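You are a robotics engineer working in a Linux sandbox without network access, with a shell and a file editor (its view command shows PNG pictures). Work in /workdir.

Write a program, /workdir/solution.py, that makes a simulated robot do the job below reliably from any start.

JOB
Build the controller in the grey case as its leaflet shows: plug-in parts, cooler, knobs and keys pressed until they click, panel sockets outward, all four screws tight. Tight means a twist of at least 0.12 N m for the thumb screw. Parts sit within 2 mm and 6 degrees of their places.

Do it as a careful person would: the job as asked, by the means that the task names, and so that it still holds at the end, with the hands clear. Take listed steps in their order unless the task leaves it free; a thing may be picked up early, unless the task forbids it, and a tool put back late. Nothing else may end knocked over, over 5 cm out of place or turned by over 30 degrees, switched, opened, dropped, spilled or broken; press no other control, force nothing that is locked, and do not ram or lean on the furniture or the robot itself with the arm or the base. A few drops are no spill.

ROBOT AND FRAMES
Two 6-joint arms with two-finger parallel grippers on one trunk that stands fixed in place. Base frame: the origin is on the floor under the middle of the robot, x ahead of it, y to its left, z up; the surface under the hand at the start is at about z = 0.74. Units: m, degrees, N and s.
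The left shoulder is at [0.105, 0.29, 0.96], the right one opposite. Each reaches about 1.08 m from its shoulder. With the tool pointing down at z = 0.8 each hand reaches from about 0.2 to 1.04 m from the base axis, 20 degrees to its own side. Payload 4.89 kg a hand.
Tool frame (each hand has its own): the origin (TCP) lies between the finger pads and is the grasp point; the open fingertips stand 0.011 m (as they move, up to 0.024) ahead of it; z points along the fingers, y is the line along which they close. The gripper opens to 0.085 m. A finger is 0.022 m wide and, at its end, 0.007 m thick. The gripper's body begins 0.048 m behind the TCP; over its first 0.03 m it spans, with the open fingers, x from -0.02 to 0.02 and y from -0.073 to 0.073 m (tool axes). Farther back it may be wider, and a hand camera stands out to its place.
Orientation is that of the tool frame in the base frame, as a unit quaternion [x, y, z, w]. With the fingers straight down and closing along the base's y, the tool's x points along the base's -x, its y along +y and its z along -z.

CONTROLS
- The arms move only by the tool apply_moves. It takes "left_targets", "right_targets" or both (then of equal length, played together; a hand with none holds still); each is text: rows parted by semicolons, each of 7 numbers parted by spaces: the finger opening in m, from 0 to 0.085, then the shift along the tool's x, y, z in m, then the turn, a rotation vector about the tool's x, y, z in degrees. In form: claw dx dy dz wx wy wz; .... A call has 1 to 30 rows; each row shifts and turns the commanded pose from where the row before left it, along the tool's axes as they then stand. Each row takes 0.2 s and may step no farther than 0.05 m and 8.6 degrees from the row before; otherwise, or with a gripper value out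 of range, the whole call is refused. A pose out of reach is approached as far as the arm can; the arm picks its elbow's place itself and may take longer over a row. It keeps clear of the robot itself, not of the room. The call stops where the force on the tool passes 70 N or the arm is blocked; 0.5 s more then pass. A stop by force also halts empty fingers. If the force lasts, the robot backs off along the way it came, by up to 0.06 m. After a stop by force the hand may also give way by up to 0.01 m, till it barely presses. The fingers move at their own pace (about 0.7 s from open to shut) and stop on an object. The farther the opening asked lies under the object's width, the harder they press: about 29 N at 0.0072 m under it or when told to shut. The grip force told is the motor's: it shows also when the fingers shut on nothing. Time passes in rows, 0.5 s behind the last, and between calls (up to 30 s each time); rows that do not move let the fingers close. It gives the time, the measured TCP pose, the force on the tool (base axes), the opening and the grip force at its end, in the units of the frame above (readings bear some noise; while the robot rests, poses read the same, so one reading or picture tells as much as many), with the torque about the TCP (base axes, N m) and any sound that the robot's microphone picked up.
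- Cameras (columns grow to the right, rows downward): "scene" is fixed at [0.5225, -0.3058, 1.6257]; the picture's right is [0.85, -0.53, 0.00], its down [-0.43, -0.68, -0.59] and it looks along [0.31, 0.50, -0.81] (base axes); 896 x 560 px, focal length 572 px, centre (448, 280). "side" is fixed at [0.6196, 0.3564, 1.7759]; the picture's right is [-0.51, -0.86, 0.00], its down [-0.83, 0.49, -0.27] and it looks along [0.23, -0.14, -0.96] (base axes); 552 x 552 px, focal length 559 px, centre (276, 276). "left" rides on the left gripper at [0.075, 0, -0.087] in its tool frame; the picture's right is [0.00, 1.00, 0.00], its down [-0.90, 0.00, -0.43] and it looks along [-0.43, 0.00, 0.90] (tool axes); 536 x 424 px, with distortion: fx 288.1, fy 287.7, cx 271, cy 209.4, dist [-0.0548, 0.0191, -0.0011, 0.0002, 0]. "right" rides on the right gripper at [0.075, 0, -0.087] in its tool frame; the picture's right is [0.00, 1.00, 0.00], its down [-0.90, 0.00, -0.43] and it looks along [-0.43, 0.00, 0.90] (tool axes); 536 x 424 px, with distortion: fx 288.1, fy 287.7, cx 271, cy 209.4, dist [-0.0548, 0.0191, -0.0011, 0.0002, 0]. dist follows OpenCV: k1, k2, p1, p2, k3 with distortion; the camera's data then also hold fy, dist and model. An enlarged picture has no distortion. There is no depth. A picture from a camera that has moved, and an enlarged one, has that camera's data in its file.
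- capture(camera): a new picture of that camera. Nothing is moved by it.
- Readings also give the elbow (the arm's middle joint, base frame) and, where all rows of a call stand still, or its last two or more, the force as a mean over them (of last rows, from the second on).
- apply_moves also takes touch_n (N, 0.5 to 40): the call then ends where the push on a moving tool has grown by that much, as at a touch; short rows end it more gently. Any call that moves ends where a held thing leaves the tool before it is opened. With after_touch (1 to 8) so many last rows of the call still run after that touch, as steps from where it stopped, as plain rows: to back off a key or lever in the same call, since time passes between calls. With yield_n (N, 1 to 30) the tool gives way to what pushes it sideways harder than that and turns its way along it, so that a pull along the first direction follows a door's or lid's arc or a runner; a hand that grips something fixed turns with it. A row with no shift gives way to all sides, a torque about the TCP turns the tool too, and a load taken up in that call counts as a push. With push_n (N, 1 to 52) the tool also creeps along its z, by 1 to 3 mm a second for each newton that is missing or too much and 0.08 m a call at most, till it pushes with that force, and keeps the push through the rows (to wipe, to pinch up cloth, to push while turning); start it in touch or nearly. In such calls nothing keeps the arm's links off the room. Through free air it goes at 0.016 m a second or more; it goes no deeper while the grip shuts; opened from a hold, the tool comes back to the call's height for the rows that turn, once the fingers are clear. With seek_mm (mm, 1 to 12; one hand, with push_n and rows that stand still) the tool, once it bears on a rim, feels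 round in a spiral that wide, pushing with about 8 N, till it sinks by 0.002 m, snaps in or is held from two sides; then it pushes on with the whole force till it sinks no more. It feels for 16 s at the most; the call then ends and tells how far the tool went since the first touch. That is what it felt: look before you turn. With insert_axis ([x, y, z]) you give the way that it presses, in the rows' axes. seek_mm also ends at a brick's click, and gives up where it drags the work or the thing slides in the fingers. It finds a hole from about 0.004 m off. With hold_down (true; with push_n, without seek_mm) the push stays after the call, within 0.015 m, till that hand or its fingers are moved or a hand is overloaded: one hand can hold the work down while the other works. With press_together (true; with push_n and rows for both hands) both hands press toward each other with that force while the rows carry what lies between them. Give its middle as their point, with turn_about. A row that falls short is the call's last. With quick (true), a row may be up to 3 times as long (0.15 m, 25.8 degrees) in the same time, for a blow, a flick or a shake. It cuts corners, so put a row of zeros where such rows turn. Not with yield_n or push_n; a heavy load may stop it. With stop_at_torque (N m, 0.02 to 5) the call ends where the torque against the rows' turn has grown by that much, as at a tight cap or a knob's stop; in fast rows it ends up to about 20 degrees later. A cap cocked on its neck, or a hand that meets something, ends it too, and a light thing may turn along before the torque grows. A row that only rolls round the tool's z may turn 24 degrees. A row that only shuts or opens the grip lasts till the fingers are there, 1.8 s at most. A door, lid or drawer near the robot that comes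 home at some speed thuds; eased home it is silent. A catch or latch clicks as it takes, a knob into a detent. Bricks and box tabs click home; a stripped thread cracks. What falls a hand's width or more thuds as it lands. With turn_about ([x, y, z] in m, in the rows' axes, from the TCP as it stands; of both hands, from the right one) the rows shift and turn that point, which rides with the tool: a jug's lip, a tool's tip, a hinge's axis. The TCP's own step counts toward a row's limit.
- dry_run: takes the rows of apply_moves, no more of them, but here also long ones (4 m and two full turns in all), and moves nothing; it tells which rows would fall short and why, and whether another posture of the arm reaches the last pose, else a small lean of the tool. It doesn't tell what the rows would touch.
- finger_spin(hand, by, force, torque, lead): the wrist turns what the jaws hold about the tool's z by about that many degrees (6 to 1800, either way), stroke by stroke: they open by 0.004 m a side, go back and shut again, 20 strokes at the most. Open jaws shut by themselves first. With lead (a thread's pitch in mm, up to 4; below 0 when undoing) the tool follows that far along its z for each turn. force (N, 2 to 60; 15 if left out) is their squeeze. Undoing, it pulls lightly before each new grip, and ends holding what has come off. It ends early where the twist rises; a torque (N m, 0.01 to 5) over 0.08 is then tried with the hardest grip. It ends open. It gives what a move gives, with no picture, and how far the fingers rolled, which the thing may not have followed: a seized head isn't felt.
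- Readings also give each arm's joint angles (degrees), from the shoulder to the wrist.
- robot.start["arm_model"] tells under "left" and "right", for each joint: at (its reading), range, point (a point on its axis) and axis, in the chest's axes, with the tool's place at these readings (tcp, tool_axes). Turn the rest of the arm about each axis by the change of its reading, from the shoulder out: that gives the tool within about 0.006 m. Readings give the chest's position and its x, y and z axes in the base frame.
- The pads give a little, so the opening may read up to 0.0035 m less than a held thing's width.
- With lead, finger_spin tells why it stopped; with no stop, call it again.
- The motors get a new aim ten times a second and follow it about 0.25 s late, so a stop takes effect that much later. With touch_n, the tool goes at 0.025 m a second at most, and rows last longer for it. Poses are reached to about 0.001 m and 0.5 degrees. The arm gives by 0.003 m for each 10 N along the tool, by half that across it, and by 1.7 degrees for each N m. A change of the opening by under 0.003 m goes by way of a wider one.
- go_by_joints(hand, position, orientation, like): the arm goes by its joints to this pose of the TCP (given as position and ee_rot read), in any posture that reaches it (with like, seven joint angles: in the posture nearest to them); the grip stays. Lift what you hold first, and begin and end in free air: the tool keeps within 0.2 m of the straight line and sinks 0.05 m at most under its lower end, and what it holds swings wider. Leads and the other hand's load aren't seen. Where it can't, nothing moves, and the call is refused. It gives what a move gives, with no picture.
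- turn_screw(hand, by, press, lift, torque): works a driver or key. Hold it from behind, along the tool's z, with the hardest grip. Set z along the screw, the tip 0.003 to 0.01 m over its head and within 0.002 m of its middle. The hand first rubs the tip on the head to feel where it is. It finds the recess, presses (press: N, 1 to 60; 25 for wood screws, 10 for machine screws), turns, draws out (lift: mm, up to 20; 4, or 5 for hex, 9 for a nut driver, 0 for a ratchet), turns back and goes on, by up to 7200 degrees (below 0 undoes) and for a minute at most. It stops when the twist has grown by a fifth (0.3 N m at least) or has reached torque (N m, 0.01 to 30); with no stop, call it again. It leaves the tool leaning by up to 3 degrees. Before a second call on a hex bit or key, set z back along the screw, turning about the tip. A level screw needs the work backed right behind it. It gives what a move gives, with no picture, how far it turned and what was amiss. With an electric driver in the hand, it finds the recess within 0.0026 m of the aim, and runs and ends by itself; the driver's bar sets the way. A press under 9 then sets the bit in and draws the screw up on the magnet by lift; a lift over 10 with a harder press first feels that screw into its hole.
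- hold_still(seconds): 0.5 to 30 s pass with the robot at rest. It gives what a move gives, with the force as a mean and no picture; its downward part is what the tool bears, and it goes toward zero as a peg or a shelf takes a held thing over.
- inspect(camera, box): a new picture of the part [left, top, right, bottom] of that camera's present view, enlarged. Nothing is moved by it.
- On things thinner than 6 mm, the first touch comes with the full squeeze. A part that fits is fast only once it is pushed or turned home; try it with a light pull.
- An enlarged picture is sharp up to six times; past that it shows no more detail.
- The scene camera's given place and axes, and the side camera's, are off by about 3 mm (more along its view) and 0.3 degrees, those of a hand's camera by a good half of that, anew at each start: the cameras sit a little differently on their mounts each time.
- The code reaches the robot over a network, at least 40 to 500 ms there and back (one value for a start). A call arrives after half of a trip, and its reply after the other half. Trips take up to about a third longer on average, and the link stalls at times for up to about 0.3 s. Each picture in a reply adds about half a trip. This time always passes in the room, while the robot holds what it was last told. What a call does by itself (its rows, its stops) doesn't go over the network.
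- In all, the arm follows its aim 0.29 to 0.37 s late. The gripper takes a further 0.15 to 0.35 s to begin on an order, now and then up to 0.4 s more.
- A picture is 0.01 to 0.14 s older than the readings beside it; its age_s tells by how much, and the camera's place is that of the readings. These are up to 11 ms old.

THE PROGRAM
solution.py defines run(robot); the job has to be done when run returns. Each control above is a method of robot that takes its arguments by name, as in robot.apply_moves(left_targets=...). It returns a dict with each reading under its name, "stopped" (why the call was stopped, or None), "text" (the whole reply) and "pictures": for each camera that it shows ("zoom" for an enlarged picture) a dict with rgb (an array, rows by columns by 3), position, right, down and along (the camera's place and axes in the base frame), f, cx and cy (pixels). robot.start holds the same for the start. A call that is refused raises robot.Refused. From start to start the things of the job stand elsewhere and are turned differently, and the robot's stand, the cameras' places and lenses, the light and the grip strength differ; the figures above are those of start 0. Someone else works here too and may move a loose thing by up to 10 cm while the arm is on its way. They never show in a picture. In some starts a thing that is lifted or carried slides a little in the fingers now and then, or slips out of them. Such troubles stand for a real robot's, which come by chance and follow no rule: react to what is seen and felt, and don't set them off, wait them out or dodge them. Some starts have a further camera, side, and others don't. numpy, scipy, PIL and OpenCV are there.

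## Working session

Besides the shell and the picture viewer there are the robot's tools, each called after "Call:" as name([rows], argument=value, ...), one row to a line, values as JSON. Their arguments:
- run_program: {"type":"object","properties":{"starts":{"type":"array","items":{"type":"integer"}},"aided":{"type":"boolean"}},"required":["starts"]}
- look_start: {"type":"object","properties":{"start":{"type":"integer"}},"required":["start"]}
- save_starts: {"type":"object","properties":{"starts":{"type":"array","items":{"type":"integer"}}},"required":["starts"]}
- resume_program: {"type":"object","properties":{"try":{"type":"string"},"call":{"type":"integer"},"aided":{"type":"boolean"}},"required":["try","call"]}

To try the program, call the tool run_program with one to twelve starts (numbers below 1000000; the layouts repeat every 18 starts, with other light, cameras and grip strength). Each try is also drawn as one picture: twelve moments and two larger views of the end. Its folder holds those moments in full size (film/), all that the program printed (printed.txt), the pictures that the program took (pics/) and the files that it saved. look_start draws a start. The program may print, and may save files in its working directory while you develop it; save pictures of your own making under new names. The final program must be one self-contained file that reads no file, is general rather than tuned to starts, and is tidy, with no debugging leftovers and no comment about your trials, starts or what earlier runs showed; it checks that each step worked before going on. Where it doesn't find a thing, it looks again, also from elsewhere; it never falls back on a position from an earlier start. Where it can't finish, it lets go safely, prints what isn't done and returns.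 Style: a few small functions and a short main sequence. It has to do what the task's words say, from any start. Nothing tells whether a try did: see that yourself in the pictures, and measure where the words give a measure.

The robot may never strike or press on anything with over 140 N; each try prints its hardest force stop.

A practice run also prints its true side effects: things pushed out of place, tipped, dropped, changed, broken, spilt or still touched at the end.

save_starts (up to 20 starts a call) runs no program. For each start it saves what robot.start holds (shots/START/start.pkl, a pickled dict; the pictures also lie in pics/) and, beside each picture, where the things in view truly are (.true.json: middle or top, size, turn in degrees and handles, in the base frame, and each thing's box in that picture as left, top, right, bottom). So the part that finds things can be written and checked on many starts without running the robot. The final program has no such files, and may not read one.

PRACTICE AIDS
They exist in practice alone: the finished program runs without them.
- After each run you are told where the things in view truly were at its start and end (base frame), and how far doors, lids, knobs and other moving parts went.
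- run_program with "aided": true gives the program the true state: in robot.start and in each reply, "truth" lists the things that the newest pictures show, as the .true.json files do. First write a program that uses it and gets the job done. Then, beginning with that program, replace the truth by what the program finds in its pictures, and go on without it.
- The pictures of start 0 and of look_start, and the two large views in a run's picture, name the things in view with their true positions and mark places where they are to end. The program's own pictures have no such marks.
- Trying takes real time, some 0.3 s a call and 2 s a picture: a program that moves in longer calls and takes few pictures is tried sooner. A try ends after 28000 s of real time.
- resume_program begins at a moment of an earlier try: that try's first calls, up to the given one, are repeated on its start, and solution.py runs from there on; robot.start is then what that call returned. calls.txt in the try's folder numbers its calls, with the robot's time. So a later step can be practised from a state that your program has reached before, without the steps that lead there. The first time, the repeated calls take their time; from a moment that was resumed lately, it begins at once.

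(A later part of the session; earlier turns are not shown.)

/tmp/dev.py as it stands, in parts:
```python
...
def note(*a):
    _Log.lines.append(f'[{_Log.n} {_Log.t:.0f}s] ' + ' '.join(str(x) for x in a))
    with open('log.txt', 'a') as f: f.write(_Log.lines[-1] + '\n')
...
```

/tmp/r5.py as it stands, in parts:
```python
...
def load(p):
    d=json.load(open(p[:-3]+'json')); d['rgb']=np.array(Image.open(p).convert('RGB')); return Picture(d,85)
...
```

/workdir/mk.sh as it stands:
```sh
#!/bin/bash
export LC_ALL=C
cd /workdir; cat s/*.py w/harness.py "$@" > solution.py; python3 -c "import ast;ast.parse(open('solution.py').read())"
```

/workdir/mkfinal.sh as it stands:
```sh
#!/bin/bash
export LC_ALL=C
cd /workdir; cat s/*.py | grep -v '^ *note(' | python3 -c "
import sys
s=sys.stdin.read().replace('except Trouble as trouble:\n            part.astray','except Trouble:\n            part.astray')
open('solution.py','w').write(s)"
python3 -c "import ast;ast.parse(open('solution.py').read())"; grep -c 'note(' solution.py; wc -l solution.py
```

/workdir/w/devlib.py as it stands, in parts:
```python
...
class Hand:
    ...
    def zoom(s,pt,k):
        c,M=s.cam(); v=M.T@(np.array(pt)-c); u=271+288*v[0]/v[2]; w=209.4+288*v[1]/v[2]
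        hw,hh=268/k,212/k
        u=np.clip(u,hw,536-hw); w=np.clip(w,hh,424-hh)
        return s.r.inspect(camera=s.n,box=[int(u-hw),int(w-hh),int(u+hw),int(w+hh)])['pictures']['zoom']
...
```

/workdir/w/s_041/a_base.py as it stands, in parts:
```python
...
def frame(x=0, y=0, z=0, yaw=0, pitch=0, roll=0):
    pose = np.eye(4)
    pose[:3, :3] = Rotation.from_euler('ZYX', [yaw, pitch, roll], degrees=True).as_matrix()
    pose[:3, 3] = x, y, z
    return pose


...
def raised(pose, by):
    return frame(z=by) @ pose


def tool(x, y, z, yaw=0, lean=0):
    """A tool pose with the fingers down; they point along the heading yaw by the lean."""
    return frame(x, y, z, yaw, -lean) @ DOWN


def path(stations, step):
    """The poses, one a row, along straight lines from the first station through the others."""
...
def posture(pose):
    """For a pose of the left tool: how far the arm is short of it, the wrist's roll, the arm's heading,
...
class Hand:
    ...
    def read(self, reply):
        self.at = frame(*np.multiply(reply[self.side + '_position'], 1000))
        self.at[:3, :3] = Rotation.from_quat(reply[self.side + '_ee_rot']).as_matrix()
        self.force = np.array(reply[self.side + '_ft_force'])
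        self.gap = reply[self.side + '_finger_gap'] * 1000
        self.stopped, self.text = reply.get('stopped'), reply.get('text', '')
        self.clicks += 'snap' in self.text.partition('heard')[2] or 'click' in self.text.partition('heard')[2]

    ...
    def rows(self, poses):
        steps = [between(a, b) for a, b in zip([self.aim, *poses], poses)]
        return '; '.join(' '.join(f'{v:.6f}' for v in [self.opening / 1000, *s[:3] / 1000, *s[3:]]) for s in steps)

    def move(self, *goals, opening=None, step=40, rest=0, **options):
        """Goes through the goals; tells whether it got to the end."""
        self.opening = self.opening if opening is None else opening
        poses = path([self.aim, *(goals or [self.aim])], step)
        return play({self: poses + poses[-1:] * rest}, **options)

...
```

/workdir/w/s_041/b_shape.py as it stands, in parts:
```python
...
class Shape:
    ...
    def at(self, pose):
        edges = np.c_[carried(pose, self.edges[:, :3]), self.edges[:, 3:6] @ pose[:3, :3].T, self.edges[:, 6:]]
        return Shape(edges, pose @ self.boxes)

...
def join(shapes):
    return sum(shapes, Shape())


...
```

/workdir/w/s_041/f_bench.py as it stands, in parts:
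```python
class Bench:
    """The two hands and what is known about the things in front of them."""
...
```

Call:
run_program(starts=[120,121,122,123,124,125,126,127,128,129])

```text
start 120: the program ran to its end; ended at 1990 s after 899 calls; force stops 0; side effects: none; picture: runs/041_start120/film.png
truly, at the start (base frame, m): controller case middle [0.864, 0.181, 0.764], turned -83.0 degrees; main board middle [0.674, 0.379, 0.78], turned -84.0 degrees; case fan middle [0.92, 0.341, 0.763], turned -106.0 degrees; input panel middle [0.923, -0.101, 0.764], turned -87.0 degrees; output panel middle [0.967, -0.099, 0.764], turned -87.0 degrees; controller cover middle [0.686, -0.071, 0.764], turned -111.0 degrees; plug-in relay middle [0.895, 0.448, 0.761], turned -16.0 degrees; power brick middle [0.881, 0.402, 0.759], turned -106.0 degrees; radio card middle [0.947, 0.433, 0.761], turned -106.0 degrees; input card middle [0.933, 0.387, 0.761], turned 74.0 degrees; backup battery middle [0.868, 0.356, 0.762], turned -106.0 degrees; processor cooler middle [0.837, 0.455, 0.764], turned -106.0 degrees; key cap middle [0.822, 0.405, 0.759], turned -106.0 degrees; key cap middle [0.811, 0.369, 0.759], turned -106.0 degrees; thumb screw middle [0.87, -0.016, 0.754], turned -87.0 degrees; thumb screw middle [0.871, -0.05, 0.754], turned -87.0 degrees
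truly, at the end (base frame, m): controller case middle [0.681, 0.173, 0.764], turned -90.0 degrees; main board middle [0.681, 0.173, 0.777], turned -90.0 degrees; case fan middle [0.681, 0.082, 0.766], turned -90.0 degrees; input panel middle [0.608, 0.172, 0.767], turned -90.0 degrees; output panel middle [0.753, 0.173, 0.767], turned -90.0 degrees; controller cover middle [0.68, 0.174, 0.798], turned -90.0 degrees; plug-in relay middle [0.676, 0.229, 0.768], turned -91.0 degrees; power brick middle [0.712, 0.229, 0.766], turned -90.0 degrees; radio card middle [0.711, 0.189, 0.768], turned -90.0 degrees; input card middle [0.711, 0.157, 0.768], turned 90.0 degrees; backup battery middle [0.713, 0.12, 0.769], turned -90.0 degrees; processor cooler middle [0.676, 0.121, 0.766], turned -90.0 degrees; key cap middle [0.644, 0.19, 0.8], turned -90.0 degrees; key cap middle [0.645, 0.156, 0.8], turned -89.0 degrees; thumb screw middle [0.741, 0.265, 0.793], turned -121.0 degrees; thumb screw middle [0.621, 0.081, 0.793], turned -115.0 degrees

start 121: the program ran to its end; ended at 1805 s after 723 calls; force stops 0; side effects: none; picture: runs/041_start121/film.png
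truly, at the start (base frame, m): controller case middle [0.858, 0.18, 0.764], turned -72.0 degrees; main board middle [0.646, 0.464, 0.78], turned -94.0 degrees; case fan middle [0.965, 0.403, 0.763], turned -75.0 degrees; input panel middle [0.904, -0.085, 0.764], turned -94.0 degrees; output panel middle [0.947, -0.088, 0.764], turned -94.0 degrees; controller cover middle [0.704, -0.104, 0.764], turned -78.0 degrees; plug-in relay middle [0.888, 0.481, 0.761], turned 15.0 degrees; power brick middle [0.901, 0.435, 0.759], turned -75.0 degrees; radio card middle [0.94, 0.495, 0.761], turned -75.0 degrees; input card middle [0.953, 0.449, 0.761], turned 105.0 degrees; backup battery middle [0.913, 0.389, 0.762], turned -75.0 degrees; processor cooler middle [0.835, 0.457, 0.764], turned -75.0 degrees; key cap middle [0.848, 0.406, 0.759], turned -75.0 degrees; key cap middle [0.858, 0.37, 0.759], turned -75.0 degrees; thumb screw middle [0.861, 0.005, 0.754], turned -94.0 degrees; thumb screw middle [0.858, -0.028, 0.754], turned -94.0 degrees
truly, at the end (base frame, m): controller case middle [0.683, 0.191, 0.764], turned -89.0 degrees; main board middle [0.683, 0.191, 0.777], turned -89.0 degrees; case fan middle [0.684, 0.101, 0.766], turned -89.0 degrees; input panel middle [0.61, 0.19, 0.767], turned -89.0 degrees; output panel middle [0.755, 0.191, 0.767], turned -89.0 degrees; controller cover middle [0.683, 0.191, 0.798], turned -89.0 degrees; plug-in relay middle [0.679, 0.246, 0.768], turned -89.0 degrees; power brick middle [0.715, 0.247, 0.766], turned -89.0 degrees; radio card middle [0.714, 0.207, 0.768], turned -89.0 degrees; input card middle [0.715, 0.175, 0.769], turned 91.0 degrees; backup battery middle [0.716, 0.137, 0.769], turned -89.0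 degrees; processor cooler middle [0.679, 0.139, 0.766], turned -89.0 degrees; key cap middle [0.647, 0.207, 0.8], turned -89.0 degrees; key cap middle [0.647, 0.173, 0.8], turned -89.0 degrees; thumb screw middle [0.742, 0.284, 0.793], turned -107.0 degrees; thumb screw middle [0.624, 0.099, 0.793], turned -106.0 degrees

start 122: the program ran to its end; ended at 1717 s after 671 calls; force stops 0; side effects: none; picture: runs/041_start122/film.png
truly, at the start (base frame, m): controller case middle [0.803, 0.185, 0.764], turned -75.0 degrees; main board middle [0.689, 0.418, 0.78], turned -91.0 degrees; case fan middle [0.921, 0.389, 0.763], turned -90.0 degrees; input panel middle [0.938, -0.07, 0.764], turned -78.0 degrees; output panel middle [0.98, -0.061, 0.764], turned -78.0 degrees; controller cover middle [0.686, -0.07, 0.764], turned -108.0 degrees; plug-in relay middle [0.867, 0.485, 0.761], turned 0.0 degrees; power brick middle [0.867, 0.437, 0.759], turned -90.0 degrees; radio card middle [0.921, 0.485, 0.761], turned -90.0 degrees; input card middle [0.921, 0.437, 0.761], turned 90.0 degrees; backup battery middle [0.867, 0.389, 0.762], turned -90.0 degrees; processor cooler middle [0.809, 0.475, 0.764], turned -90.0 degrees; key cap middle [0.809, 0.423, 0.759], turned -90.0 degrees; key cap middle [0.809, 0.385, 0.759], turned -90.0 degrees; thumb screw middle [0.871, 0.005, 0.754], turned -78.0 degrees; thumb screw middle [0.878, -0.029, 0.754], turned -78.0 degrees
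truly, at the end (base frame, m): controller case middle [0.681, 0.192, 0.764], turned -89.0 degrees; main board middle [0.68, 0.193, 0.777], turned -89.0 degrees; case fan middle [0.681, 0.102, 0.766], turned -90.0 degrees; input panel middle [0.608, 0.191, 0.767], turned -89.0 degrees; output panel middle [0.753, 0.193, 0.767], turned -89.0 degrees; controller cover middle [0.68, 0.192, 0.798], turned -90.0 degrees; plug-in relay middle [0.676, 0.249, 0.768], turned -89.0 degrees; power brick middle [0.712, 0.249, 0.766], turned -89.0 degrees; radio card middle [0.711, 0.209, 0.769], turned -89.0 degrees; input card middle [0.711, 0.177, 0.768], turned 91.0 degrees; backup battery middle [0.713, 0.139, 0.769], turned -89.0 degrees; processor cooler middle [0.676, 0.141, 0.766], turned -89.0 degrees; key cap middle [0.644, 0.209, 0.8], turned -89.0 degrees; key cap middle [0.644, 0.175, 0.8], turned -88.0 degrees; thumb screw middle [0.74, 0.285, 0.793], turned -110.0 degrees; thumb screw middle [0.622, 0.1, 0.793], turned -108.0 degrees

start 123: the program ran to its end; ended at 1875 s after 709 calls; force stops 0; side effects: none; picture: runs/041_start123/film.png
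truly, at the start (base frame, m): controller case middle [0.817, 0.199, 0.764], turned -96.0 degrees; main board middle [0.644, 0.376, 0.78], turned -88.0 degrees; case fan middle [0.969, 0.428, 0.763], turned -66.0 degrees; input panel middle [0.917, -0.081, 0.764], turned -75.0 degrees; output panel middle [0.959, -0.069, 0.764], turned -75.0 degrees; controller cover middle [0.699, -0.046, 0.764], turned -97.0 degrees; plug-in relay middle [0.88, 0.493, 0.761], turned 24.0 degrees; power brick middle [0.9, 0.449, 0.759], turned -66.0 degrees; radio card middle [0.93, 0.515, 0.761], turned -66.0 degrees; input card middle [0.949, 0.471, 0.761], turned 114.0 degrees; backup battery middle [0.92, 0.405, 0.762], turned -66.0 degrees; processor cooler middle [0.832, 0.46, 0.764], turned -66.0 degrees; key cap middle [0.853, 0.412, 0.759], turned -66.0 degrees; key cap middle [0.869, 0.378, 0.759], turned -66.0 degrees; thumb screw middle [0.847, -0.009, 0.754], turned -75.0 degrees; thumb screw middle [0.856, -0.042, 0.754], turned -75.0 degrees
truly, at the end (base frame, m): controller case middle [0.68, 0.179, 0.764], turned -90.0 degrees; main board middle [0.679, 0.18, 0.777], turned -90.0 degrees; case fan middle [0.68, 0.089, 0.766], turned -90.0 degrees; input panel middle [0.607, 0.18, 0.767], turned -90.0 degrees; output panel middle [0.752, 0.179, 0.767], turned -90.0 degrees; controller cover middle [0.679, 0.179, 0.798], turned -90.0 degrees; plug-in relay middle [0.675, 0.236, 0.768], turned -90.0 degrees; power brick middle [0.711, 0.235, 0.767], turned -90.0 degrees; radio card middle [0.71, 0.196, 0.769], turned -90.0 degrees; input card middle [0.71, 0.164, 0.768], turned 90.0 degrees; backup battery middle [0.711, 0.126, 0.769], turned -90.0 degrees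; processor cooler middle [0.674, 0.128, 0.766], turned -90.0 degrees; key cap middle [0.643, 0.197, 0.8], turned -68.0 degrees; key cap middle [0.643, 0.163, 0.8], turned -89.0 degrees; thumb screw middle [0.739, 0.271, 0.793], turned -117.0 degrees; thumb screw middle [0.62, 0.087, 0.793], turned -110.0 degrees

start 124: the program ran to its end; ended at 1836 s after 685 calls; force stops 0; side effects: none; picture: runs/041_start124/film.png
truly, at the start (base frame, m): controller case middle [0.886, 0.206, 0.764], turned -76.0 degrees; main board middle [0.677, 0.465, 0.78], turned -77.0 degrees; case fan middle [0.92, 0.403, 0.763], turned -86.0 degrees; input panel middle [0.903, -0.099, 0.764], turned -90.0 degrees; output panel middle [0.947, -0.099, 0.764], turned -90.0 degrees; controller cover middle [0.68, -0.08, 0.764], turned -107.0 degrees; plug-in relay middle [0.861, 0.495, 0.761], turned 4.0 degrees; power brick middle [0.864, 0.447, 0.759], turned -86.0 degrees; radio card middle [0.914, 0.499, 0.761], turned -86.0 degrees; input card middle [0.917, 0.451, 0.761], turned 94.0 degrees; backup battery middle [0.867, 0.399, 0.762], turned -86.0 degrees; processor cooler middle [0.803, 0.482, 0.764], turned -86.0 degrees; key cap middle [0.806, 0.43, 0.759], turned -86.0 degrees; key cap middle [0.809, 0.392, 0.759], turned -86.0 degrees; thumb screw middle [0.854, -0.012, 0.754], turned -90.0 degrees; thumb screw middle [0.854, -0.046, 0.754], turned -90.0 degrees
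truly, at the end (base frame, m): controller case middle [0.683, 0.205, 0.764], turned -90.0 degrees; main board middle [0.683, 0.205, 0.777], turned -90.0 degrees; case fan middle [0.683, 0.114, 0.766], turned -90.0 degrees; input panel middle [0.61, 0.204, 0.767], turned -90.0 degrees; output panel middle [0.756, 0.205, 0.767], turned -90.0 degrees; controller cover middle [0.683, 0.205, 0.798], turned -90.0 degrees; plug-in relay middle [0.679, 0.26, 0.768], turned -90.0 degrees; power brick middle [0.715, 0.261, 0.766], turned -90.0 degrees; radio card middle [0.714, 0.221, 0.768], turned -90.0 degrees; input card middle [0.715, 0.189, 0.768], turned 90.0 degrees; backup battery middle [0.715, 0.15, 0.769], turned -90.0 degrees; processor cooler middle [0.678, 0.153, 0.766], turned -90.0 degrees; key cap middle [0.647, 0.222, 0.8], turned -91.0 degrees; key cap middle [0.647, 0.188, 0.8], turned -90.0 degrees; thumb screw middle [0.743, 0.297, 0.793], turned -111.0 degrees; thumb screw middle [0.623, 0.113, 0.793], turned -111.0 degrees

start 125: the program ran to its end; ended at 417 s after 191 calls; force stops 0; side effects: wj ctrl cell is still touched; picture: runs/041_start125/film.png
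truly, at the start (base frame, m): controller case middle [0.851, 0.182, 0.764], turned -112.0 degrees; main board middle [0.711, 0.428, 0.78], turned -78.0 degrees; case fan middle [0.97, 0.371, 0.763], turned -95.0 degrees; input panel middle [0.909, -0.095, 0.764], turned -89.0 degrees; output panel middle [0.953, -0.094, 0.764], turned -89.0 degrees; controller cover middle [0.7, -0.086, 0.764], turned -91.0 degrees; plug-in relay middle [0.924, 0.471, 0.761], turned -5.0 degrees; power brick middle [0.92, 0.423, 0.759], turned -95.0 degrees; radio card middle [0.978, 0.467, 0.761], turned -95.0 degrees; input card middle [0.974, 0.419, 0.761], turned 85.0 degrees; backup battery middle [0.916, 0.375, 0.762], turned -95.0 degrees; processor cooler middle [0.866, 0.466, 0.764], turned -95.0 degrees; key cap middle [0.861, 0.414, 0.759], turned -95.0 degrees; key cap middle [0.858, 0.376, 0.759], turned -95.0 degrees; thumb screw middle [0.859, -0.008, 0.754], turned -89.0 degrees; thumb screw middle [0.859, -0.042, 0.754], turned -89.0 degrees
truly, at the end (base frame, m): controller case middle [0.682, 0.177, 0.764], turned -91.0 degrees; main board middle [0.681, 0.177, 0.777], turned -91.0 degrees; case fan middle [0.97, 0.371, 0.763], turned -95.0 degrees; input panel middle [0.909, -0.095, 0.764], turned -89.0 degrees; output panel middle [0.953, -0.094, 0.764], turned -89.0 degrees; controller cover middle [0.7, -0.086, 0.764], turned -91.0 degrees; plug-in relay middle [0.924, 0.471, 0.761], turned -5.0 degrees; power brick middle [0.92, 0.423, 0.759], turned -95.0 degrees; radio card middle [0.978, 0.467, 0.761], turned -95.0 degrees; input card middle [0.974, 0.419, 0.761], turned 85.0 degrees; backup battery middle [0.637, 0.342, 0.828], turned -90.0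 degrees; processor cooler middle [0.866, 0.466, 0.764], turned -95.0 degrees; key cap middle [0.861, 0.414, 0.759], turned -95.0 degrees; key cap middle [0.858, 0.376, 0.759], turned -95.0 degrees; thumb screw middle [0.859, -0.008, 0.754], turned -89.0 degrees; thumb screw middle [0.859, -0.042, 0.754], turned -89.0 degrees
Stopped: the battery could not be built in. Not built in: battery, power brick, relay, red card, blue card, fan, cooler, black panel, blue panel, cover, screw 1, screw 2, screw 3, screw 4, left knob, right knob, red key, green key
Not cleared away: the arm was stopped on its way.

start 126: the program ran to its end; ended at 1924 s after 727 calls; force stops 0; side effects: none; picture: runs/041_start126/film.png
truly, at the start (base frame, m): controller case middle [0.807, 0.179, 0.764], turned -112.0 degrees; main board middle [0.671, 0.461, 0.78], turned -91.0 degrees; case fan middle [0.971, 0.426, 0.763], turned -70.0 degrees; input panel middle [0.905, -0.078, 0.764], turned -87.0 degrees; output panel middle [0.948, -0.076, 0.764], turned -87.0 degrees; controller cover middle [0.704, -0.098, 0.764], turned -79.0 degrees; plug-in relay middle [0.887, 0.498, 0.761], turned 20.0 degrees; power brick middle [0.903, 0.453, 0.759], turned -70.0 degrees; radio card middle [0.937, 0.516, 0.761], turned -70.0 degrees; input card middle [0.954, 0.471, 0.761], turned 110.0 degrees; backup battery middle [0.92, 0.408, 0.762], turned -70.0 degrees; processor cooler middle [0.836, 0.468, 0.764], turned -70.0 degrees; key cap middle [0.854, 0.419, 0.759], turned -70.0 degrees; key cap middle [0.867, 0.384, 0.759], turned -70.0 degrees; thumb screw middle [0.851, 0.006, 0.754], turned -87.0 degrees; thumb screw middle [0.853, -0.028, 0.754], turned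 -87.0 degrees
truly, at the end (base frame, m): controller case middle [0.682, 0.196, 0.764], turned -90.0 degrees; main board middle [0.682, 0.196, 0.777], turned -90.0 degrees; case fan middle [0.682, 0.106, 0.766], turned -90.0 degrees; input panel middle [0.609, 0.196, 0.767], turned -90.0 degrees; output panel middle [0.754, 0.196, 0.767], turned -90.0 degrees; controller cover middle [0.682, 0.196, 0.798], turned -90.0 degrees; plug-in relay middle [0.678, 0.252, 0.768], turned -89.0 degrees; power brick middle [0.714, 0.252, 0.766], turned -89.0 degrees; radio card middle [0.713, 0.212, 0.768], turned -90.0 degrees; input card middle [0.713, 0.18, 0.768], turned 90.0 degrees; backup battery middle [0.714, 0.142, 0.769], turned -89.0 degrees; processor cooler middle [0.677, 0.144, 0.766], turned -90.0 degrees; key cap middle [0.646, 0.213, 0.8], turned -90.0 degrees; key cap middle [0.646, 0.179, 0.8], turned -89.0 degrees; thumb screw middle [0.742, 0.288, 0.793], turned -117.0 degrees; thumb screw middle [0.622, 0.104, 0.793], turned -107.0 degrees

start 127: the program ran to its end; ended at 2000 s after 805 calls; force stops 0; side effects: none; picture: runs/041_start127/film.png
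truly, at the start (base frame, m): controller case middle [0.808, 0.203, 0.764], turned -74.0 degrees; main board middle [0.701, 0.454, 0.78], turned -101.0 degrees; case fan middle [0.973, 0.428, 0.763], turned -70.0 degrees; input panel middle [0.889, -0.043, 0.764], turned -91.0 degrees; output panel middle [0.933, -0.043, 0.764], turned -91.0 degrees; controller cover middle [0.687, -0.07, 0.764], turned -79.0 degrees; plug-in relay middle [0.889, 0.5, 0.761], turned 20.0 degrees; power brick middle [0.906, 0.455, 0.759], turned -70.0 degrees; radio card middle [0.94, 0.518, 0.761], turned -70.0 degrees; input card middle [0.956, 0.473, 0.761], turned 110.0 degrees; backup battery middle [0.922, 0.41, 0.762], turned -70.0 degrees; processor cooler middle [0.838, 0.47, 0.764], turned -70.0 degrees; key cap middle [0.856, 0.422, 0.759], turned -70.0 degrees; key cap middle [0.869, 0.386, 0.759], turned -70.0 degrees; thumb screw middle [0.841, 0.045, 0.754], turned -91.0 degrees; thumb screw middle [0.841, 0.011, 0.754], turned -91.0 degrees
truly, at the end (base frame, m): controller case middle [0.681, 0.206, 0.764], turned -89.0 degrees; main board middle [0.681, 0.206, 0.777], turned -89.0 degrees; case fan middle [0.682, 0.116, 0.766], turned -89.0 degrees; input panel middle [0.609, 0.204, 0.767], turned -89.0 degrees; output panel middle [0.754, 0.207, 0.767], turned -89.0 degrees; controller cover middle [0.681, 0.206, 0.798], turned -89.0 degrees; plug-in relay middle [0.676, 0.263, 0.768], turned -89.0 degrees; power brick middle [0.712, 0.263, 0.767], turned -89.0 degrees; radio card middle [0.712, 0.223, 0.769], turned -89.0 degrees; input card middle [0.713, 0.191, 0.768], turned 91.0 degrees; backup battery middle [0.714, 0.153, 0.769], turned -89.0 degrees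; processor cooler middle [0.677, 0.154, 0.766], turned -89.0 degrees; key cap middle [0.645, 0.223, 0.8], turned -88.0 degrees; key cap middle [0.646, 0.189, 0.8], turned -89.0 degrees; thumb screw middle [0.739, 0.299, 0.793], turned -107.0 degrees; thumb screw middle [0.623, 0.113, 0.793], turned -107.0 degrees

start 128: the program ran to its end; ended at 2000 s after 790 calls; force stops 0; side effects: none; picture: runs/041_start128/film.png
truly, at the start (base frame, m): controller case middle [0.861, 0.184, 0.764], turned -97.0 degrees; main board middle [0.677, 0.459, 0.78], turned -66.0 degrees; case fan middle [0.928, 0.363, 0.763], turned -105.0 degrees; input panel middle [0.916, -0.084, 0.764], turned -88.0 degrees; output panel middle [0.959, -0.082, 0.764], turned -88.0 degrees; controller cover middle [0.723, -0.086, 0.764], turned -85.0 degrees; plug-in relay middle [0.9, 0.469, 0.761], turned -15.0 degrees; power brick middle [0.888, 0.423, 0.759], turned -105.0 degrees; radio card middle [0.952, 0.456, 0.761], turned -105.0 degrees; input card middle [0.94, 0.409, 0.761], turned 75.0 degrees; backup battery middle [0.876, 0.376, 0.762], turned -105.0 degrees; processor cooler middle [0.842, 0.474, 0.764], turned -105.0 degrees; key cap middle [0.828, 0.424, 0.759], turned -105.0 degrees; key cap middle [0.819, 0.387, 0.759], turned -105.0 degrees; thumb screw middle [0.864, 0.001, 0.754], turned -88.0 degrees; thumb screw middle [0.865, -0.033, 0.754], turned -88.0 degrees
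truly, at the end (base frame, m): controller case middle [0.685, 0.191, 0.764], turned -90.0 degrees; main board middle [0.685, 0.19, 0.777], turned -90.0 degrees; case fan middle [0.684, 0.1, 0.766], turned -90.0 degrees; input panel middle [0.612, 0.191, 0.767], turned -90.0 degrees; output panel middle [0.757, 0.19, 0.767], turned -90.0 degrees; controller cover middle [0.685, 0.19, 0.798], turned -90.0 degrees; plug-in relay middle [0.681, 0.246, 0.769], turned -90.0 degrees; power brick middle [0.717, 0.246, 0.766], turned -90.0 degrees; radio card middle [0.716, 0.206, 0.768], turned -90.0 degrees; input card middle [0.716, 0.174, 0.768], turned 90.0 degrees; backup battery middle [0.717, 0.136, 0.77], turned -91.0 degrees; processor cooler middle [0.68, 0.138, 0.766], turned -90.0 degrees; key cap middle [0.649, 0.207, 0.8], turned -89.0 degrees; key cap middle [0.649, 0.173, 0.8], turned -89.0 degrees; thumb screw middle [0.745, 0.283, 0.793], turned -112.0 degrees; thumb screw middle [0.624, 0.099, 0.793], turned -140.0 degrees

start 129: the program ran to its end; ended at 1858 s after 748 calls; force stops 0; side effects: none; picture: runs/041_start129/film.png
truly, at the start (base frame, m): controller case middle [0.824, 0.205, 0.764], turned -89.0 degrees; main board middle [0.683, 0.474, 0.78], turned -86.0 degrees; case fan middle [0.956, 0.444, 0.763], turned -67.0 degrees; input panel middle [0.93, -0.032, 0.764], turned -99.0 degrees; output panel middle [0.973, -0.039, 0.764], turned -99.0 degrees; controller cover middle [0.722, -0.057, 0.764], turned -78.0 degrees; plug-in relay middle [0.869, 0.511, 0.761], turned 23.0 degrees; power brick middle [0.887, 0.467, 0.759], turned -67.0 degrees; radio card middle [0.918, 0.532, 0.761], turned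 -67.0 degrees; input card middle [0.937, 0.488, 0.761], turned 113.0 degrees; backup battery middle [0.906, 0.423, 0.762], turned -67.0 degrees; processor cooler middle [0.819, 0.479, 0.764], turned -67.0 degrees; key cap middle [0.84, 0.431, 0.759], turned -67.0 degrees; key cap middle [0.854, 0.396, 0.759], turned -67.0 degrees; thumb screw middle [0.895, 0.061, 0.754], turned -99.0 degrees; thumb screw middle [0.89, 0.028, 0.754], turned -99.0 degrees
truly, at the end (base frame, m): controller case middle [0.678, 0.224, 0.764], turned -92.0 degrees; main board middle [0.677, 0.225, 0.777], turned -92.0 degrees; case fan middle [0.675, 0.134, 0.766], turned -91.0 degrees; input panel middle [0.605, 0.226, 0.767], turned -92.0 degrees; output panel middle [0.75, 0.221, 0.767], turned -92.0 degrees; controller cover middle [0.677, 0.224, 0.798], turned -92.0 degrees; plug-in relay middle [0.675, 0.281, 0.769], turned -92.0 degrees; power brick middle [0.711, 0.28, 0.767], turned -91.0 degrees; radio card middle [0.709, 0.24, 0.769], turned -92.0 degrees; input card middle [0.708, 0.208, 0.769], turned 88.0 degrees; backup battery middle [0.708, 0.17, 0.77], turned -91.0 degrees; processor cooler middle [0.671, 0.173, 0.766], turned -91.0 degrees; key cap middle [0.642, 0.243, 0.8], turned -67.0 degrees; key cap middle [0.641, 0.209, 0.8], turned -92.0 degrees; thumb screw middle [0.74, 0.314, 0.793], turned -114.0 degrees; thumb screw middle [0.615, 0.134, 0.793], turned -112.0 degrees
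```

```bash
cd /workdir; sed -n '55,191p' runs/041_start125/calls.txt | awk '{printf "%s:%.1f%s ", $1, $2-p, ($4=="inspect"?"i":""); p=$2}'; echo; python3 - <<'E'
import glob,json
from PIL import Image
N=sorted(glob.glob('/workdir/runs/041_start125/pics/*zoom.json'))
for n in N[14:]:
    d=json.load(open(n)); print(n[-13:-10],d['position'],d['right'],d['along'])
L=N[18:30]
M=Image.new('RGB',(536*4,421*3))
for i,n in enumerate(L): M.paste(Image.open(n[:-4]+'png'),(536*(i%4),421*(i//4)))
M.resize((1608,947)).save('/tmp/a.png')
E
```

```text
55:133.2 56:2.7 57:1.8 58:4.2 59:1.6 60:0.4i 61:3.5 62:1.5 63:0.5i 64:4.8 65:0.4i 66:0.7i 67:1.5 68:1.3 69:1.4 70:1.4 71:1.3 72:2.2 73:2.0 74:0.5i 75:2.0 76:3.6 77:1.6 78:1.3 79:4.9 80:1.6 81:0.4i 82:3.6 83:1.5 84:0.4i 85:8.4 86:0.4i 87:3.0 88:0.4i 89:4.6 90:0.5i 91:4.5 92:0.5i 93:3.5 94:0.5i 95:13.2 96:1.7 97:0.6i 98:2.9 99:0.5i 100:4.6 101:0.6i 102:4.5 103:0.5i 104:3.5 105:0.5i 106:12.4 107:2.3 108:0.5i 109:3.0 110:0.4i 111:4.6 112:0.5i 113:4.5 114:0.5i 115:3.5 116:0.5i 117:11.1 118:0.4i 119:9.6 120:1.3 121:1.3 122:1.3 123:1.5 124:3.2 125:1.7 126:0.4i 127:2.1 128:4.5 129:1.5 130:1.6 131:1.6 132:1.5 133:1.5 134:1.5 135:1.5 136:1.6 137:1.5 138:1.6 139:1.7 140:1.5 141:1.5 142:1.5 143:1.5 144:1.6 145:1.5 146:1.5 147:1.6 148:1.7 149:1.5 150:1.6 151:1.5 152:1.6 153:1.5 154:1.6 155:1.6 156:1.6 157:1.8 158:1.5 159:1.6 160:1.7 161:1.6 162:1.5 163:1.7 164:1.5 165:1.7 166:1.5 167:1.5 168:1.5 169:1.6 170:1.5 171:1.5 172:1.6 173:1.5 174:1.6 175:1.5 176:1.5 177:1.6 178:1.6 179:1.5 180:1.6 181:1.7 182:1.5 183:1.6 184:1.5 185:1.5 186:1.6 187:1.5 188:1.5 189:1.5 190:1.6 191:1.6 
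080 [0.7901, 0.2008, 1.218] [1.0, -0.0005, -0.0026] [-0.0025, -0.4315, -0.9021]
083 [0.792, 0.502, 1.2175] [1.0, -0.0007, -0.0025] [-0.0025, -0.4315, -0.9021]
086 [0.8439, 0.3835, 0.9279] [0.0794, 0.9969, -0.0021] [0.426, -0.0359, -0.904]
087 [0.8439, 0.3835, 0.928] [0.0793, 0.9969, -0.0021] [0.426, -0.0358, -0.904]
096 [0.8416, 0.3815, 0.8726] [0.0709, 0.9975, 0.0045] [0.4355, -0.027, -0.8998]
105 [0.7907, 0.2015, 1.2161] [1.0, 0.0058, -0.0024] [0.0003, -0.4301, -0.9028]
108 [0.7911, 0.503, 1.2164] [1.0, 0.0058, -0.0028] [0.0, -0.4302, -0.9028]
111 [0.7189, 0.1449, 1.0039] [0.9889, -0.1489, 0.0042] [-0.01, -0.0948, -0.9954]
113 [0.7622, 0.2602, 0.9573] [0.9481, -0.3181, 0.0032] [-0.1911, -0.5776, -0.7936]
115 [0.5636, 0.1464, 0.9488] [0.1462, 0.9893, 0.0019] [0.6451, -0.0939, -0.7582]
118 [0.7197, -0.0214, 0.9559] [-0.9996, -0.028, -0.0015] [-0.0158, 0.6104, -0.7919]
120 [0.7907, 0.0731, 0.9888] [-0.5523, -0.8336, -0.0005] [-0.3174, 0.2108, -0.9246]
124 [0.9095, 0.4054, 0.9985] [0.9795, 0.2016, 0.0021] [0.0215, -0.094, -0.9953]
126 [0.9095, 0.5267, 0.9523] [0.9996, 0.028, 0.0029] [0.0193, -0.6066, -0.7948]
128 [0.7633, 0.3516, 0.9428] [-0.2025, 0.9793, -0.0006] [0.6369, 0.1312, -0.7597]
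131 [0.9677, 0.2472, 0.9514] [-0.93, -0.3676, 0.0022] [-0.226, 0.5672, -0.792]
133 [1.0029, 0.3616, 0.9823] [-0.2308, -0.973, 0.0001] [-0.3741, 0.0887, -0.9232]
137 [0.8252, 0.2487, 0.9869] [0.9999, 0.0125, 0.0005] [0.0018, -0.0988, -0.9951]
139 [0.8478, 0.3688, 0.9391] [0.9868, -0.1616, -0.0005] [-0.0985, -0.5991, -0.7946]
141 [0.6709, 0.2241, 0.9311] [-0.0132, 0.9999, 0.0027] [0.6497, 0.0106, -0.7602]
144 [0.8519, 0.0846, 0.9388] [-0.9819, -0.1894, -0.0034] [-0.1127, 0.5984, -0.7932]
146 [0.9081, 0.1882, 0.9698] [-0.4123, -0.911, -0.0051] [-0.3498, 0.1635, -0.9224]
149 [0.5964, 0.1496, 0.9853] [-0.0025, 1.0, 0.0029] [0.4329, 0.0036, -0.9014]
158 [0.7703, 0.216, 0.864] [-0.0894, 0.996, -0.003] [0.2759, 0.0219, -0.9609]
```

View /workdir/runs/041_start125/film.png

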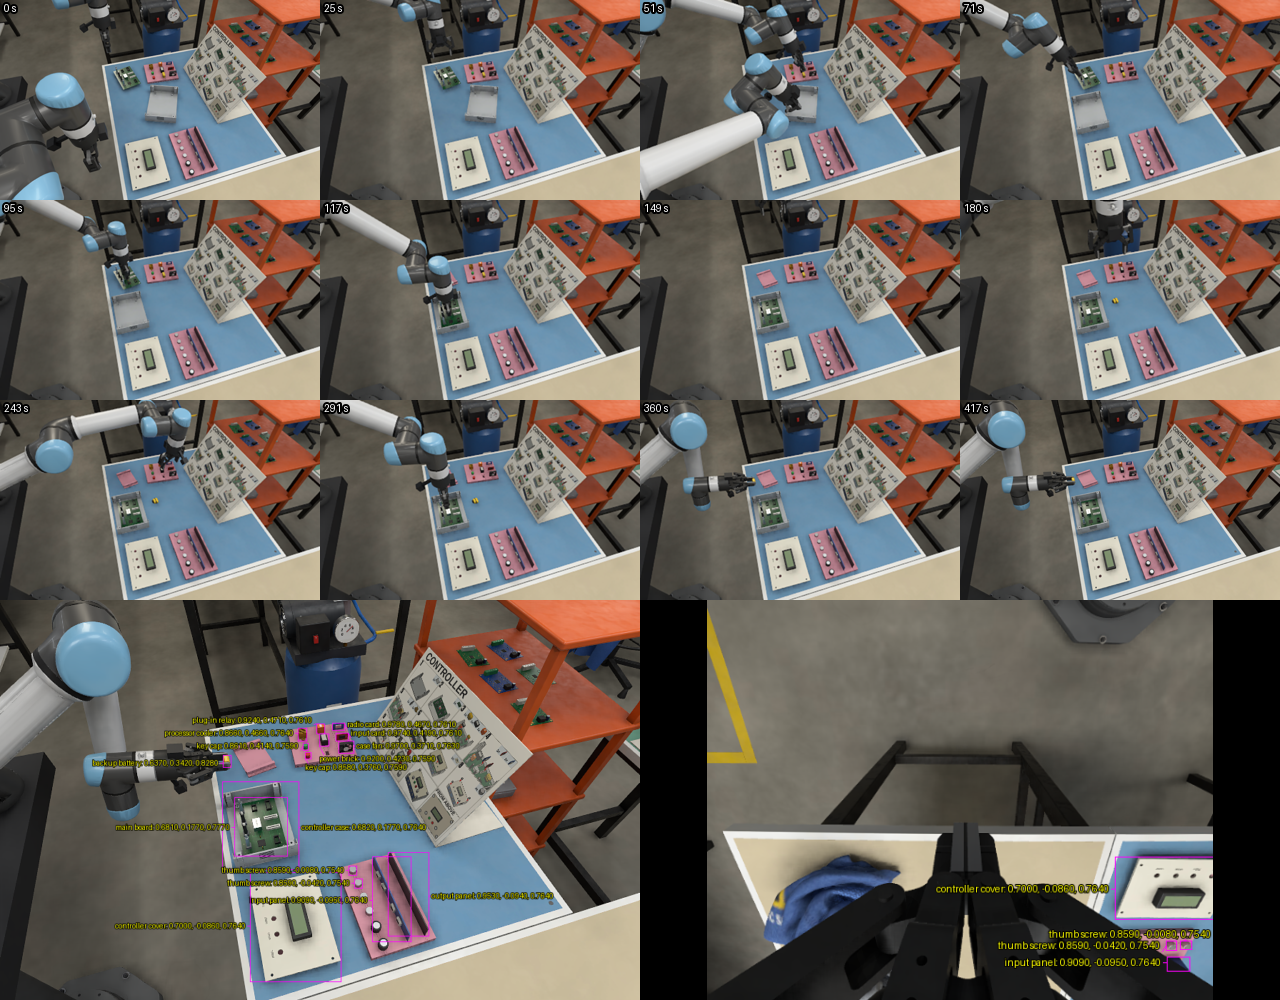

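View /tmp/a.png

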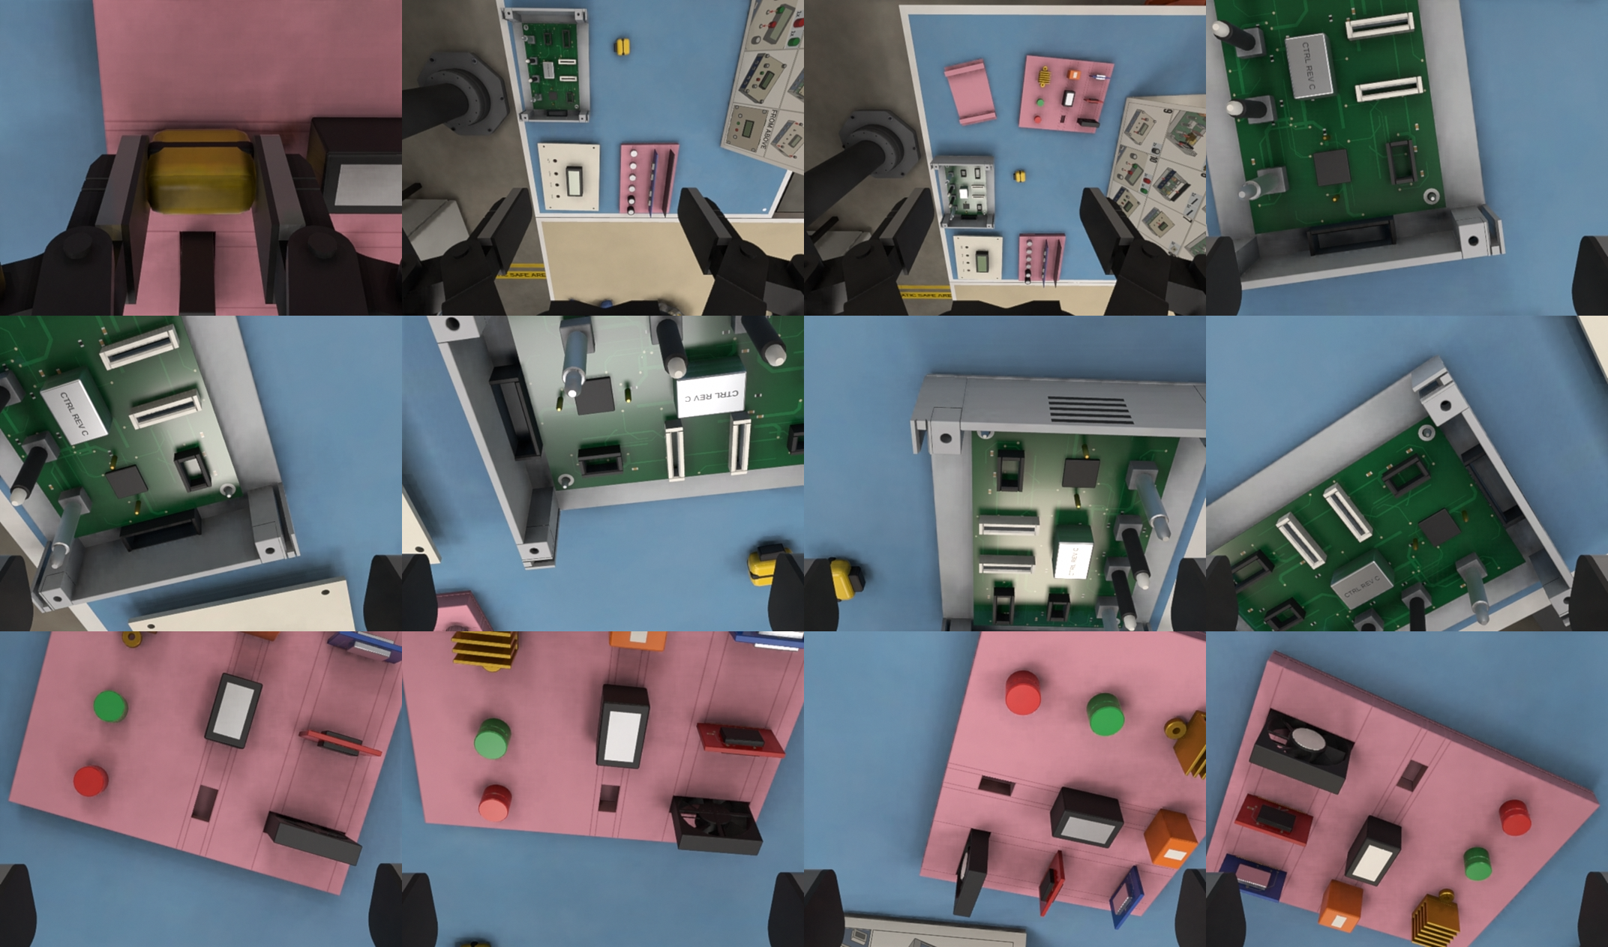

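```bash
cd /workdir; cat > w/t20.py <<'E'

def test(robot):
    note('START', robot.start.get('stopped'), '|', ' / '.join(l for l in robot.start['text'].split('\n') if not l.startswith(('right_', 'chest'))))
    b = Bench(robot); h = b.hand; h.opening, h.held = 0, h.gap
    note('POSTURE', posture(h.at), h.at.round(2).tolist())
    r = robot.apply_moves(left_targets=h.rows(path([h.aim, raised(h.aim, 45)], 20))); h.read(r); h.aim = h.at
    note('UP', r['stopped'], r['left_joint angles'])
    for name, d in ('up', (0, 0, 45)), ('fwd', (45, 0, 0)), ('upfwd', (45, 0, 45)), ('down', (0, 0, -20)):
        note('DRY', name, robot.dry_run(left_targets=h.rows(path([h.aim, frame(*d) @ h.aim], 20)))['text'][:600])
    goal = tool(640, 340, 1000, 0)
    try:
        r = robot.go_by_joints(hand='left', position=list(goal[:3, 3] / 1000), orientation=list(Rotation.from_matrix(goal[:3, :3]).as_quat()), like=[-19.2, 4.2, 0.0, 102.2, 106.3, 90.0, -19.2])
        note('JOINTS', r['stopped'], r['left_joint angles']); h.read(r); h.aim = goal
        note('MOVE', h.move(raised(goal, -40)))
    except robot.Refused as e: note('REFUSED', e)
E
./mk.sh w/t20.py; python3 -c "
import pickle,glob
s=pickle.load(open(glob.glob('/workdir/shots/*/start.pkl')[0],'rb')); print(s['arm_model']['left'])"
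```

```text
{'at': [-15.07, 1.08, 0.0, 109.8, 110.88, 90.0, -15.08], 'range': [[-170.0, 170.0], [-95.0, 112.0], [0.0, 0.0], [2.0, 164.0], [-66.0, 273.0], [-170.0, 170.0], [-175.0, 175.0]], 'point': [[0.06, 0.42, 0.0], [0.0959, 0.2867, 0.0], [0.0959, 0.2867, 0.0], [0.0696, 0.4153, 0.4249], [0.4232, 0.5105, 0.2852], [0.4562, 0.3879, 0.2852], [0.5528, 0.4139, 0.1852]], 'axis': [[0.0, 0.0, -1.0], [-0.26, 0.9656, 0.0], [0.0, 0.0, 0.0], [-0.26, 0.9656, 0.0], [0.26, -0.9656, 0.0], [0.9656, 0.26, 0.0], [0.0, 0.0, 1.0]], 'slides': [False, False, False, False, False, False, False], 'tcp': [0.5528, 0.4139, 0.0432], 'tool_axes': [[-1.0, 0.0002, 0.0], [0.0002, 1.0, 0.0], [0.0, 0.0, -1.0]]}
```

Call:
resume_program(try="041_start125", call=128)

```text
start 125: the program ran to its end; ended at 328 s after 7 calls; force stops 0; side effects: wj ctrl cell is still touched; picture: runs/042_start125/film.png
truly, at the start (base frame, m): controller case middle [0.851, 0.182, 0.764], turned -112.0 degrees; main board middle [0.711, 0.428, 0.78], turned -78.0 degrees; case fan middle [0.97, 0.371, 0.763], turned -95.0 degrees; input panel middle [0.909, -0.095, 0.764], turned -89.0 degrees; output panel middle [0.953, -0.094, 0.764], turned -89.0 degrees; controller cover middle [0.7, -0.086, 0.764], turned -91.0 degrees; plug-in relay middle [0.924, 0.471, 0.761], turned -5.0 degrees; power brick middle [0.92, 0.423, 0.759], turned -95.0 degrees; radio card middle [0.978, 0.467, 0.761], turned -95.0 degrees; input card middle [0.974, 0.419, 0.761], turned 85.0 degrees; backup battery middle [0.916, 0.375, 0.762], turned -95.0 degrees; processor cooler middle [0.866, 0.466, 0.764], turned -95.0 degrees; key cap middle [0.861, 0.414, 0.759], turned -95.0 degrees; key cap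 middle [0.858, 0.376, 0.759], turned -95.0 degrees; thumb screw middle [0.859, -0.008, 0.754], turned -89.0 degrees; thumb screw middle [0.859, -0.042, 0.754], turned -89.0 degrees
truly, at the end (base frame, m): controller case middle [0.682, 0.177, 0.764], turned -91.0 degrees; main board middle [0.681, 0.177, 0.777], turned -91.0 degrees; case fan middle [0.97, 0.371, 0.763], turned -95.0 degrees; input panel middle [0.909, -0.095, 0.764], turned -89.0 degrees; output panel middle [0.953, -0.094, 0.764], turned -89.0 degrees; controller cover middle [0.7, -0.086, 0.764], turned -91.0 degrees; plug-in relay middle [0.924, 0.471, 0.761], turned -5.0 degrees; power brick middle [0.92, 0.423, 0.759], turned -95.0 degrees; radio card middle [0.978, 0.467, 0.761], turned -95.0 degrees; input card middle [0.974, 0.419, 0.761], turned 85.0 degrees; backup battery middle [0.636, 0.34, 0.94], turned -90.0 degrees; processor cooler middle [0.866, 0.466, 0.764], turned -95.0 degrees; key cap middle [0.861, 0.414, 0.759], turned -95.0 degrees; key cap middle [0.858, 0.376, 0.759], turned -95.0 degrees; thumb screw middle [0.859, -0.008, 0.754], turned -89.0 degrees; thumb screw middle [0.859, -0.042, 0.754], turned -89.0 degrees
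```

```bash
cd /workdir; ./mkfinal.sh; cut -c1-1100 runs/042_start125/log.txt
```

```text
0
1625 solution.py
[0 0s] START None | time: 318.3 / left_position: [0.6184, 0.341, 0.8367] / left_ee_rot: [0.0, 0.769, 0.001, 0.639] / left_ft_force: [-0.3, -1.0, -0.8] / left_torque: [0.01, -0.01, 0.0] / left_finger_gap: 0.029 / left_grasp_force: 43.5 / left_joint angles: [-10.0, 61.3, 0.0, 131.9, 272.6, 80.4, -1.9] / left_elbow: [0.4284, 0.4768, 1.1634] / left hand out of reach, approached as far as the arm can: row 17 (row 17: joint 4 at its end (1 is at the shoulder); short by 0.02 m and 0.0 degrees) / left joints allow a turn about the tool's z of: [170.0, -170.0]
[0 0s] POSTURE Posture(short=np.float64(-477.9219118405377), roll=np.float64(-1.9283783402045382), heading=np.float64(10.034323013663549), forearm=array([338.85, 469.34, 782.75]), bend=np.float64(0.9854824358598617)) [[-0.18, -0.0, 0.98, 618.4], [0.0, 1.0, 0.0, 341.0], [-0.98, 0.0, -0.18, 836.7], [0.0, 0.0, 0.0, 1.0]]
[1 320s]    . apply_ 3  [618.5 340.9 882.4] f [-0.1  0.7  0.1] g 29.0/44
[1 320s] UP None [-10.0, 52.9, 0.0, 135.3, 267.5, 80.4, -1.9]
[2 320s] DRY up every row is in reach
[3 320s] DRY fwd every row is in reach
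[4 320s] DRY upfwd every row is in reach
[5 320s] DRY down every row is in reach
[6 326s]    . go_by_ 1 {'hand': 'left', 'position': [np.float64(0.64), np.float64(0.34), np.float64(1.0)], 'orientation': [np.float64(0.0), np.float64(1.0), np.float64(0.0), np.float64(0.0)], 'like': [-19.2, 4.2, 0.0, 102.2, 106.3, 90.0, -19.2]} [ 639.9  339.9 1000.5] f [-0.4 -0.2  0. ] g 29.0/44
[6 326s] JOINTS None [-5.4, 13.6, 0.0, 95.8, 109.5, 90.0, -5.3]
[7 328s]    . apply_ 1  [641.2 339.5 960.3] f [ 0.3 -0.1 -0.1] g 29.0/44
[7 328s]       e [-1.2  -0.5  -0.3   0.    0.11  0.  ] 1
[7 328s] MOVE True
[7 328s] real 16
```

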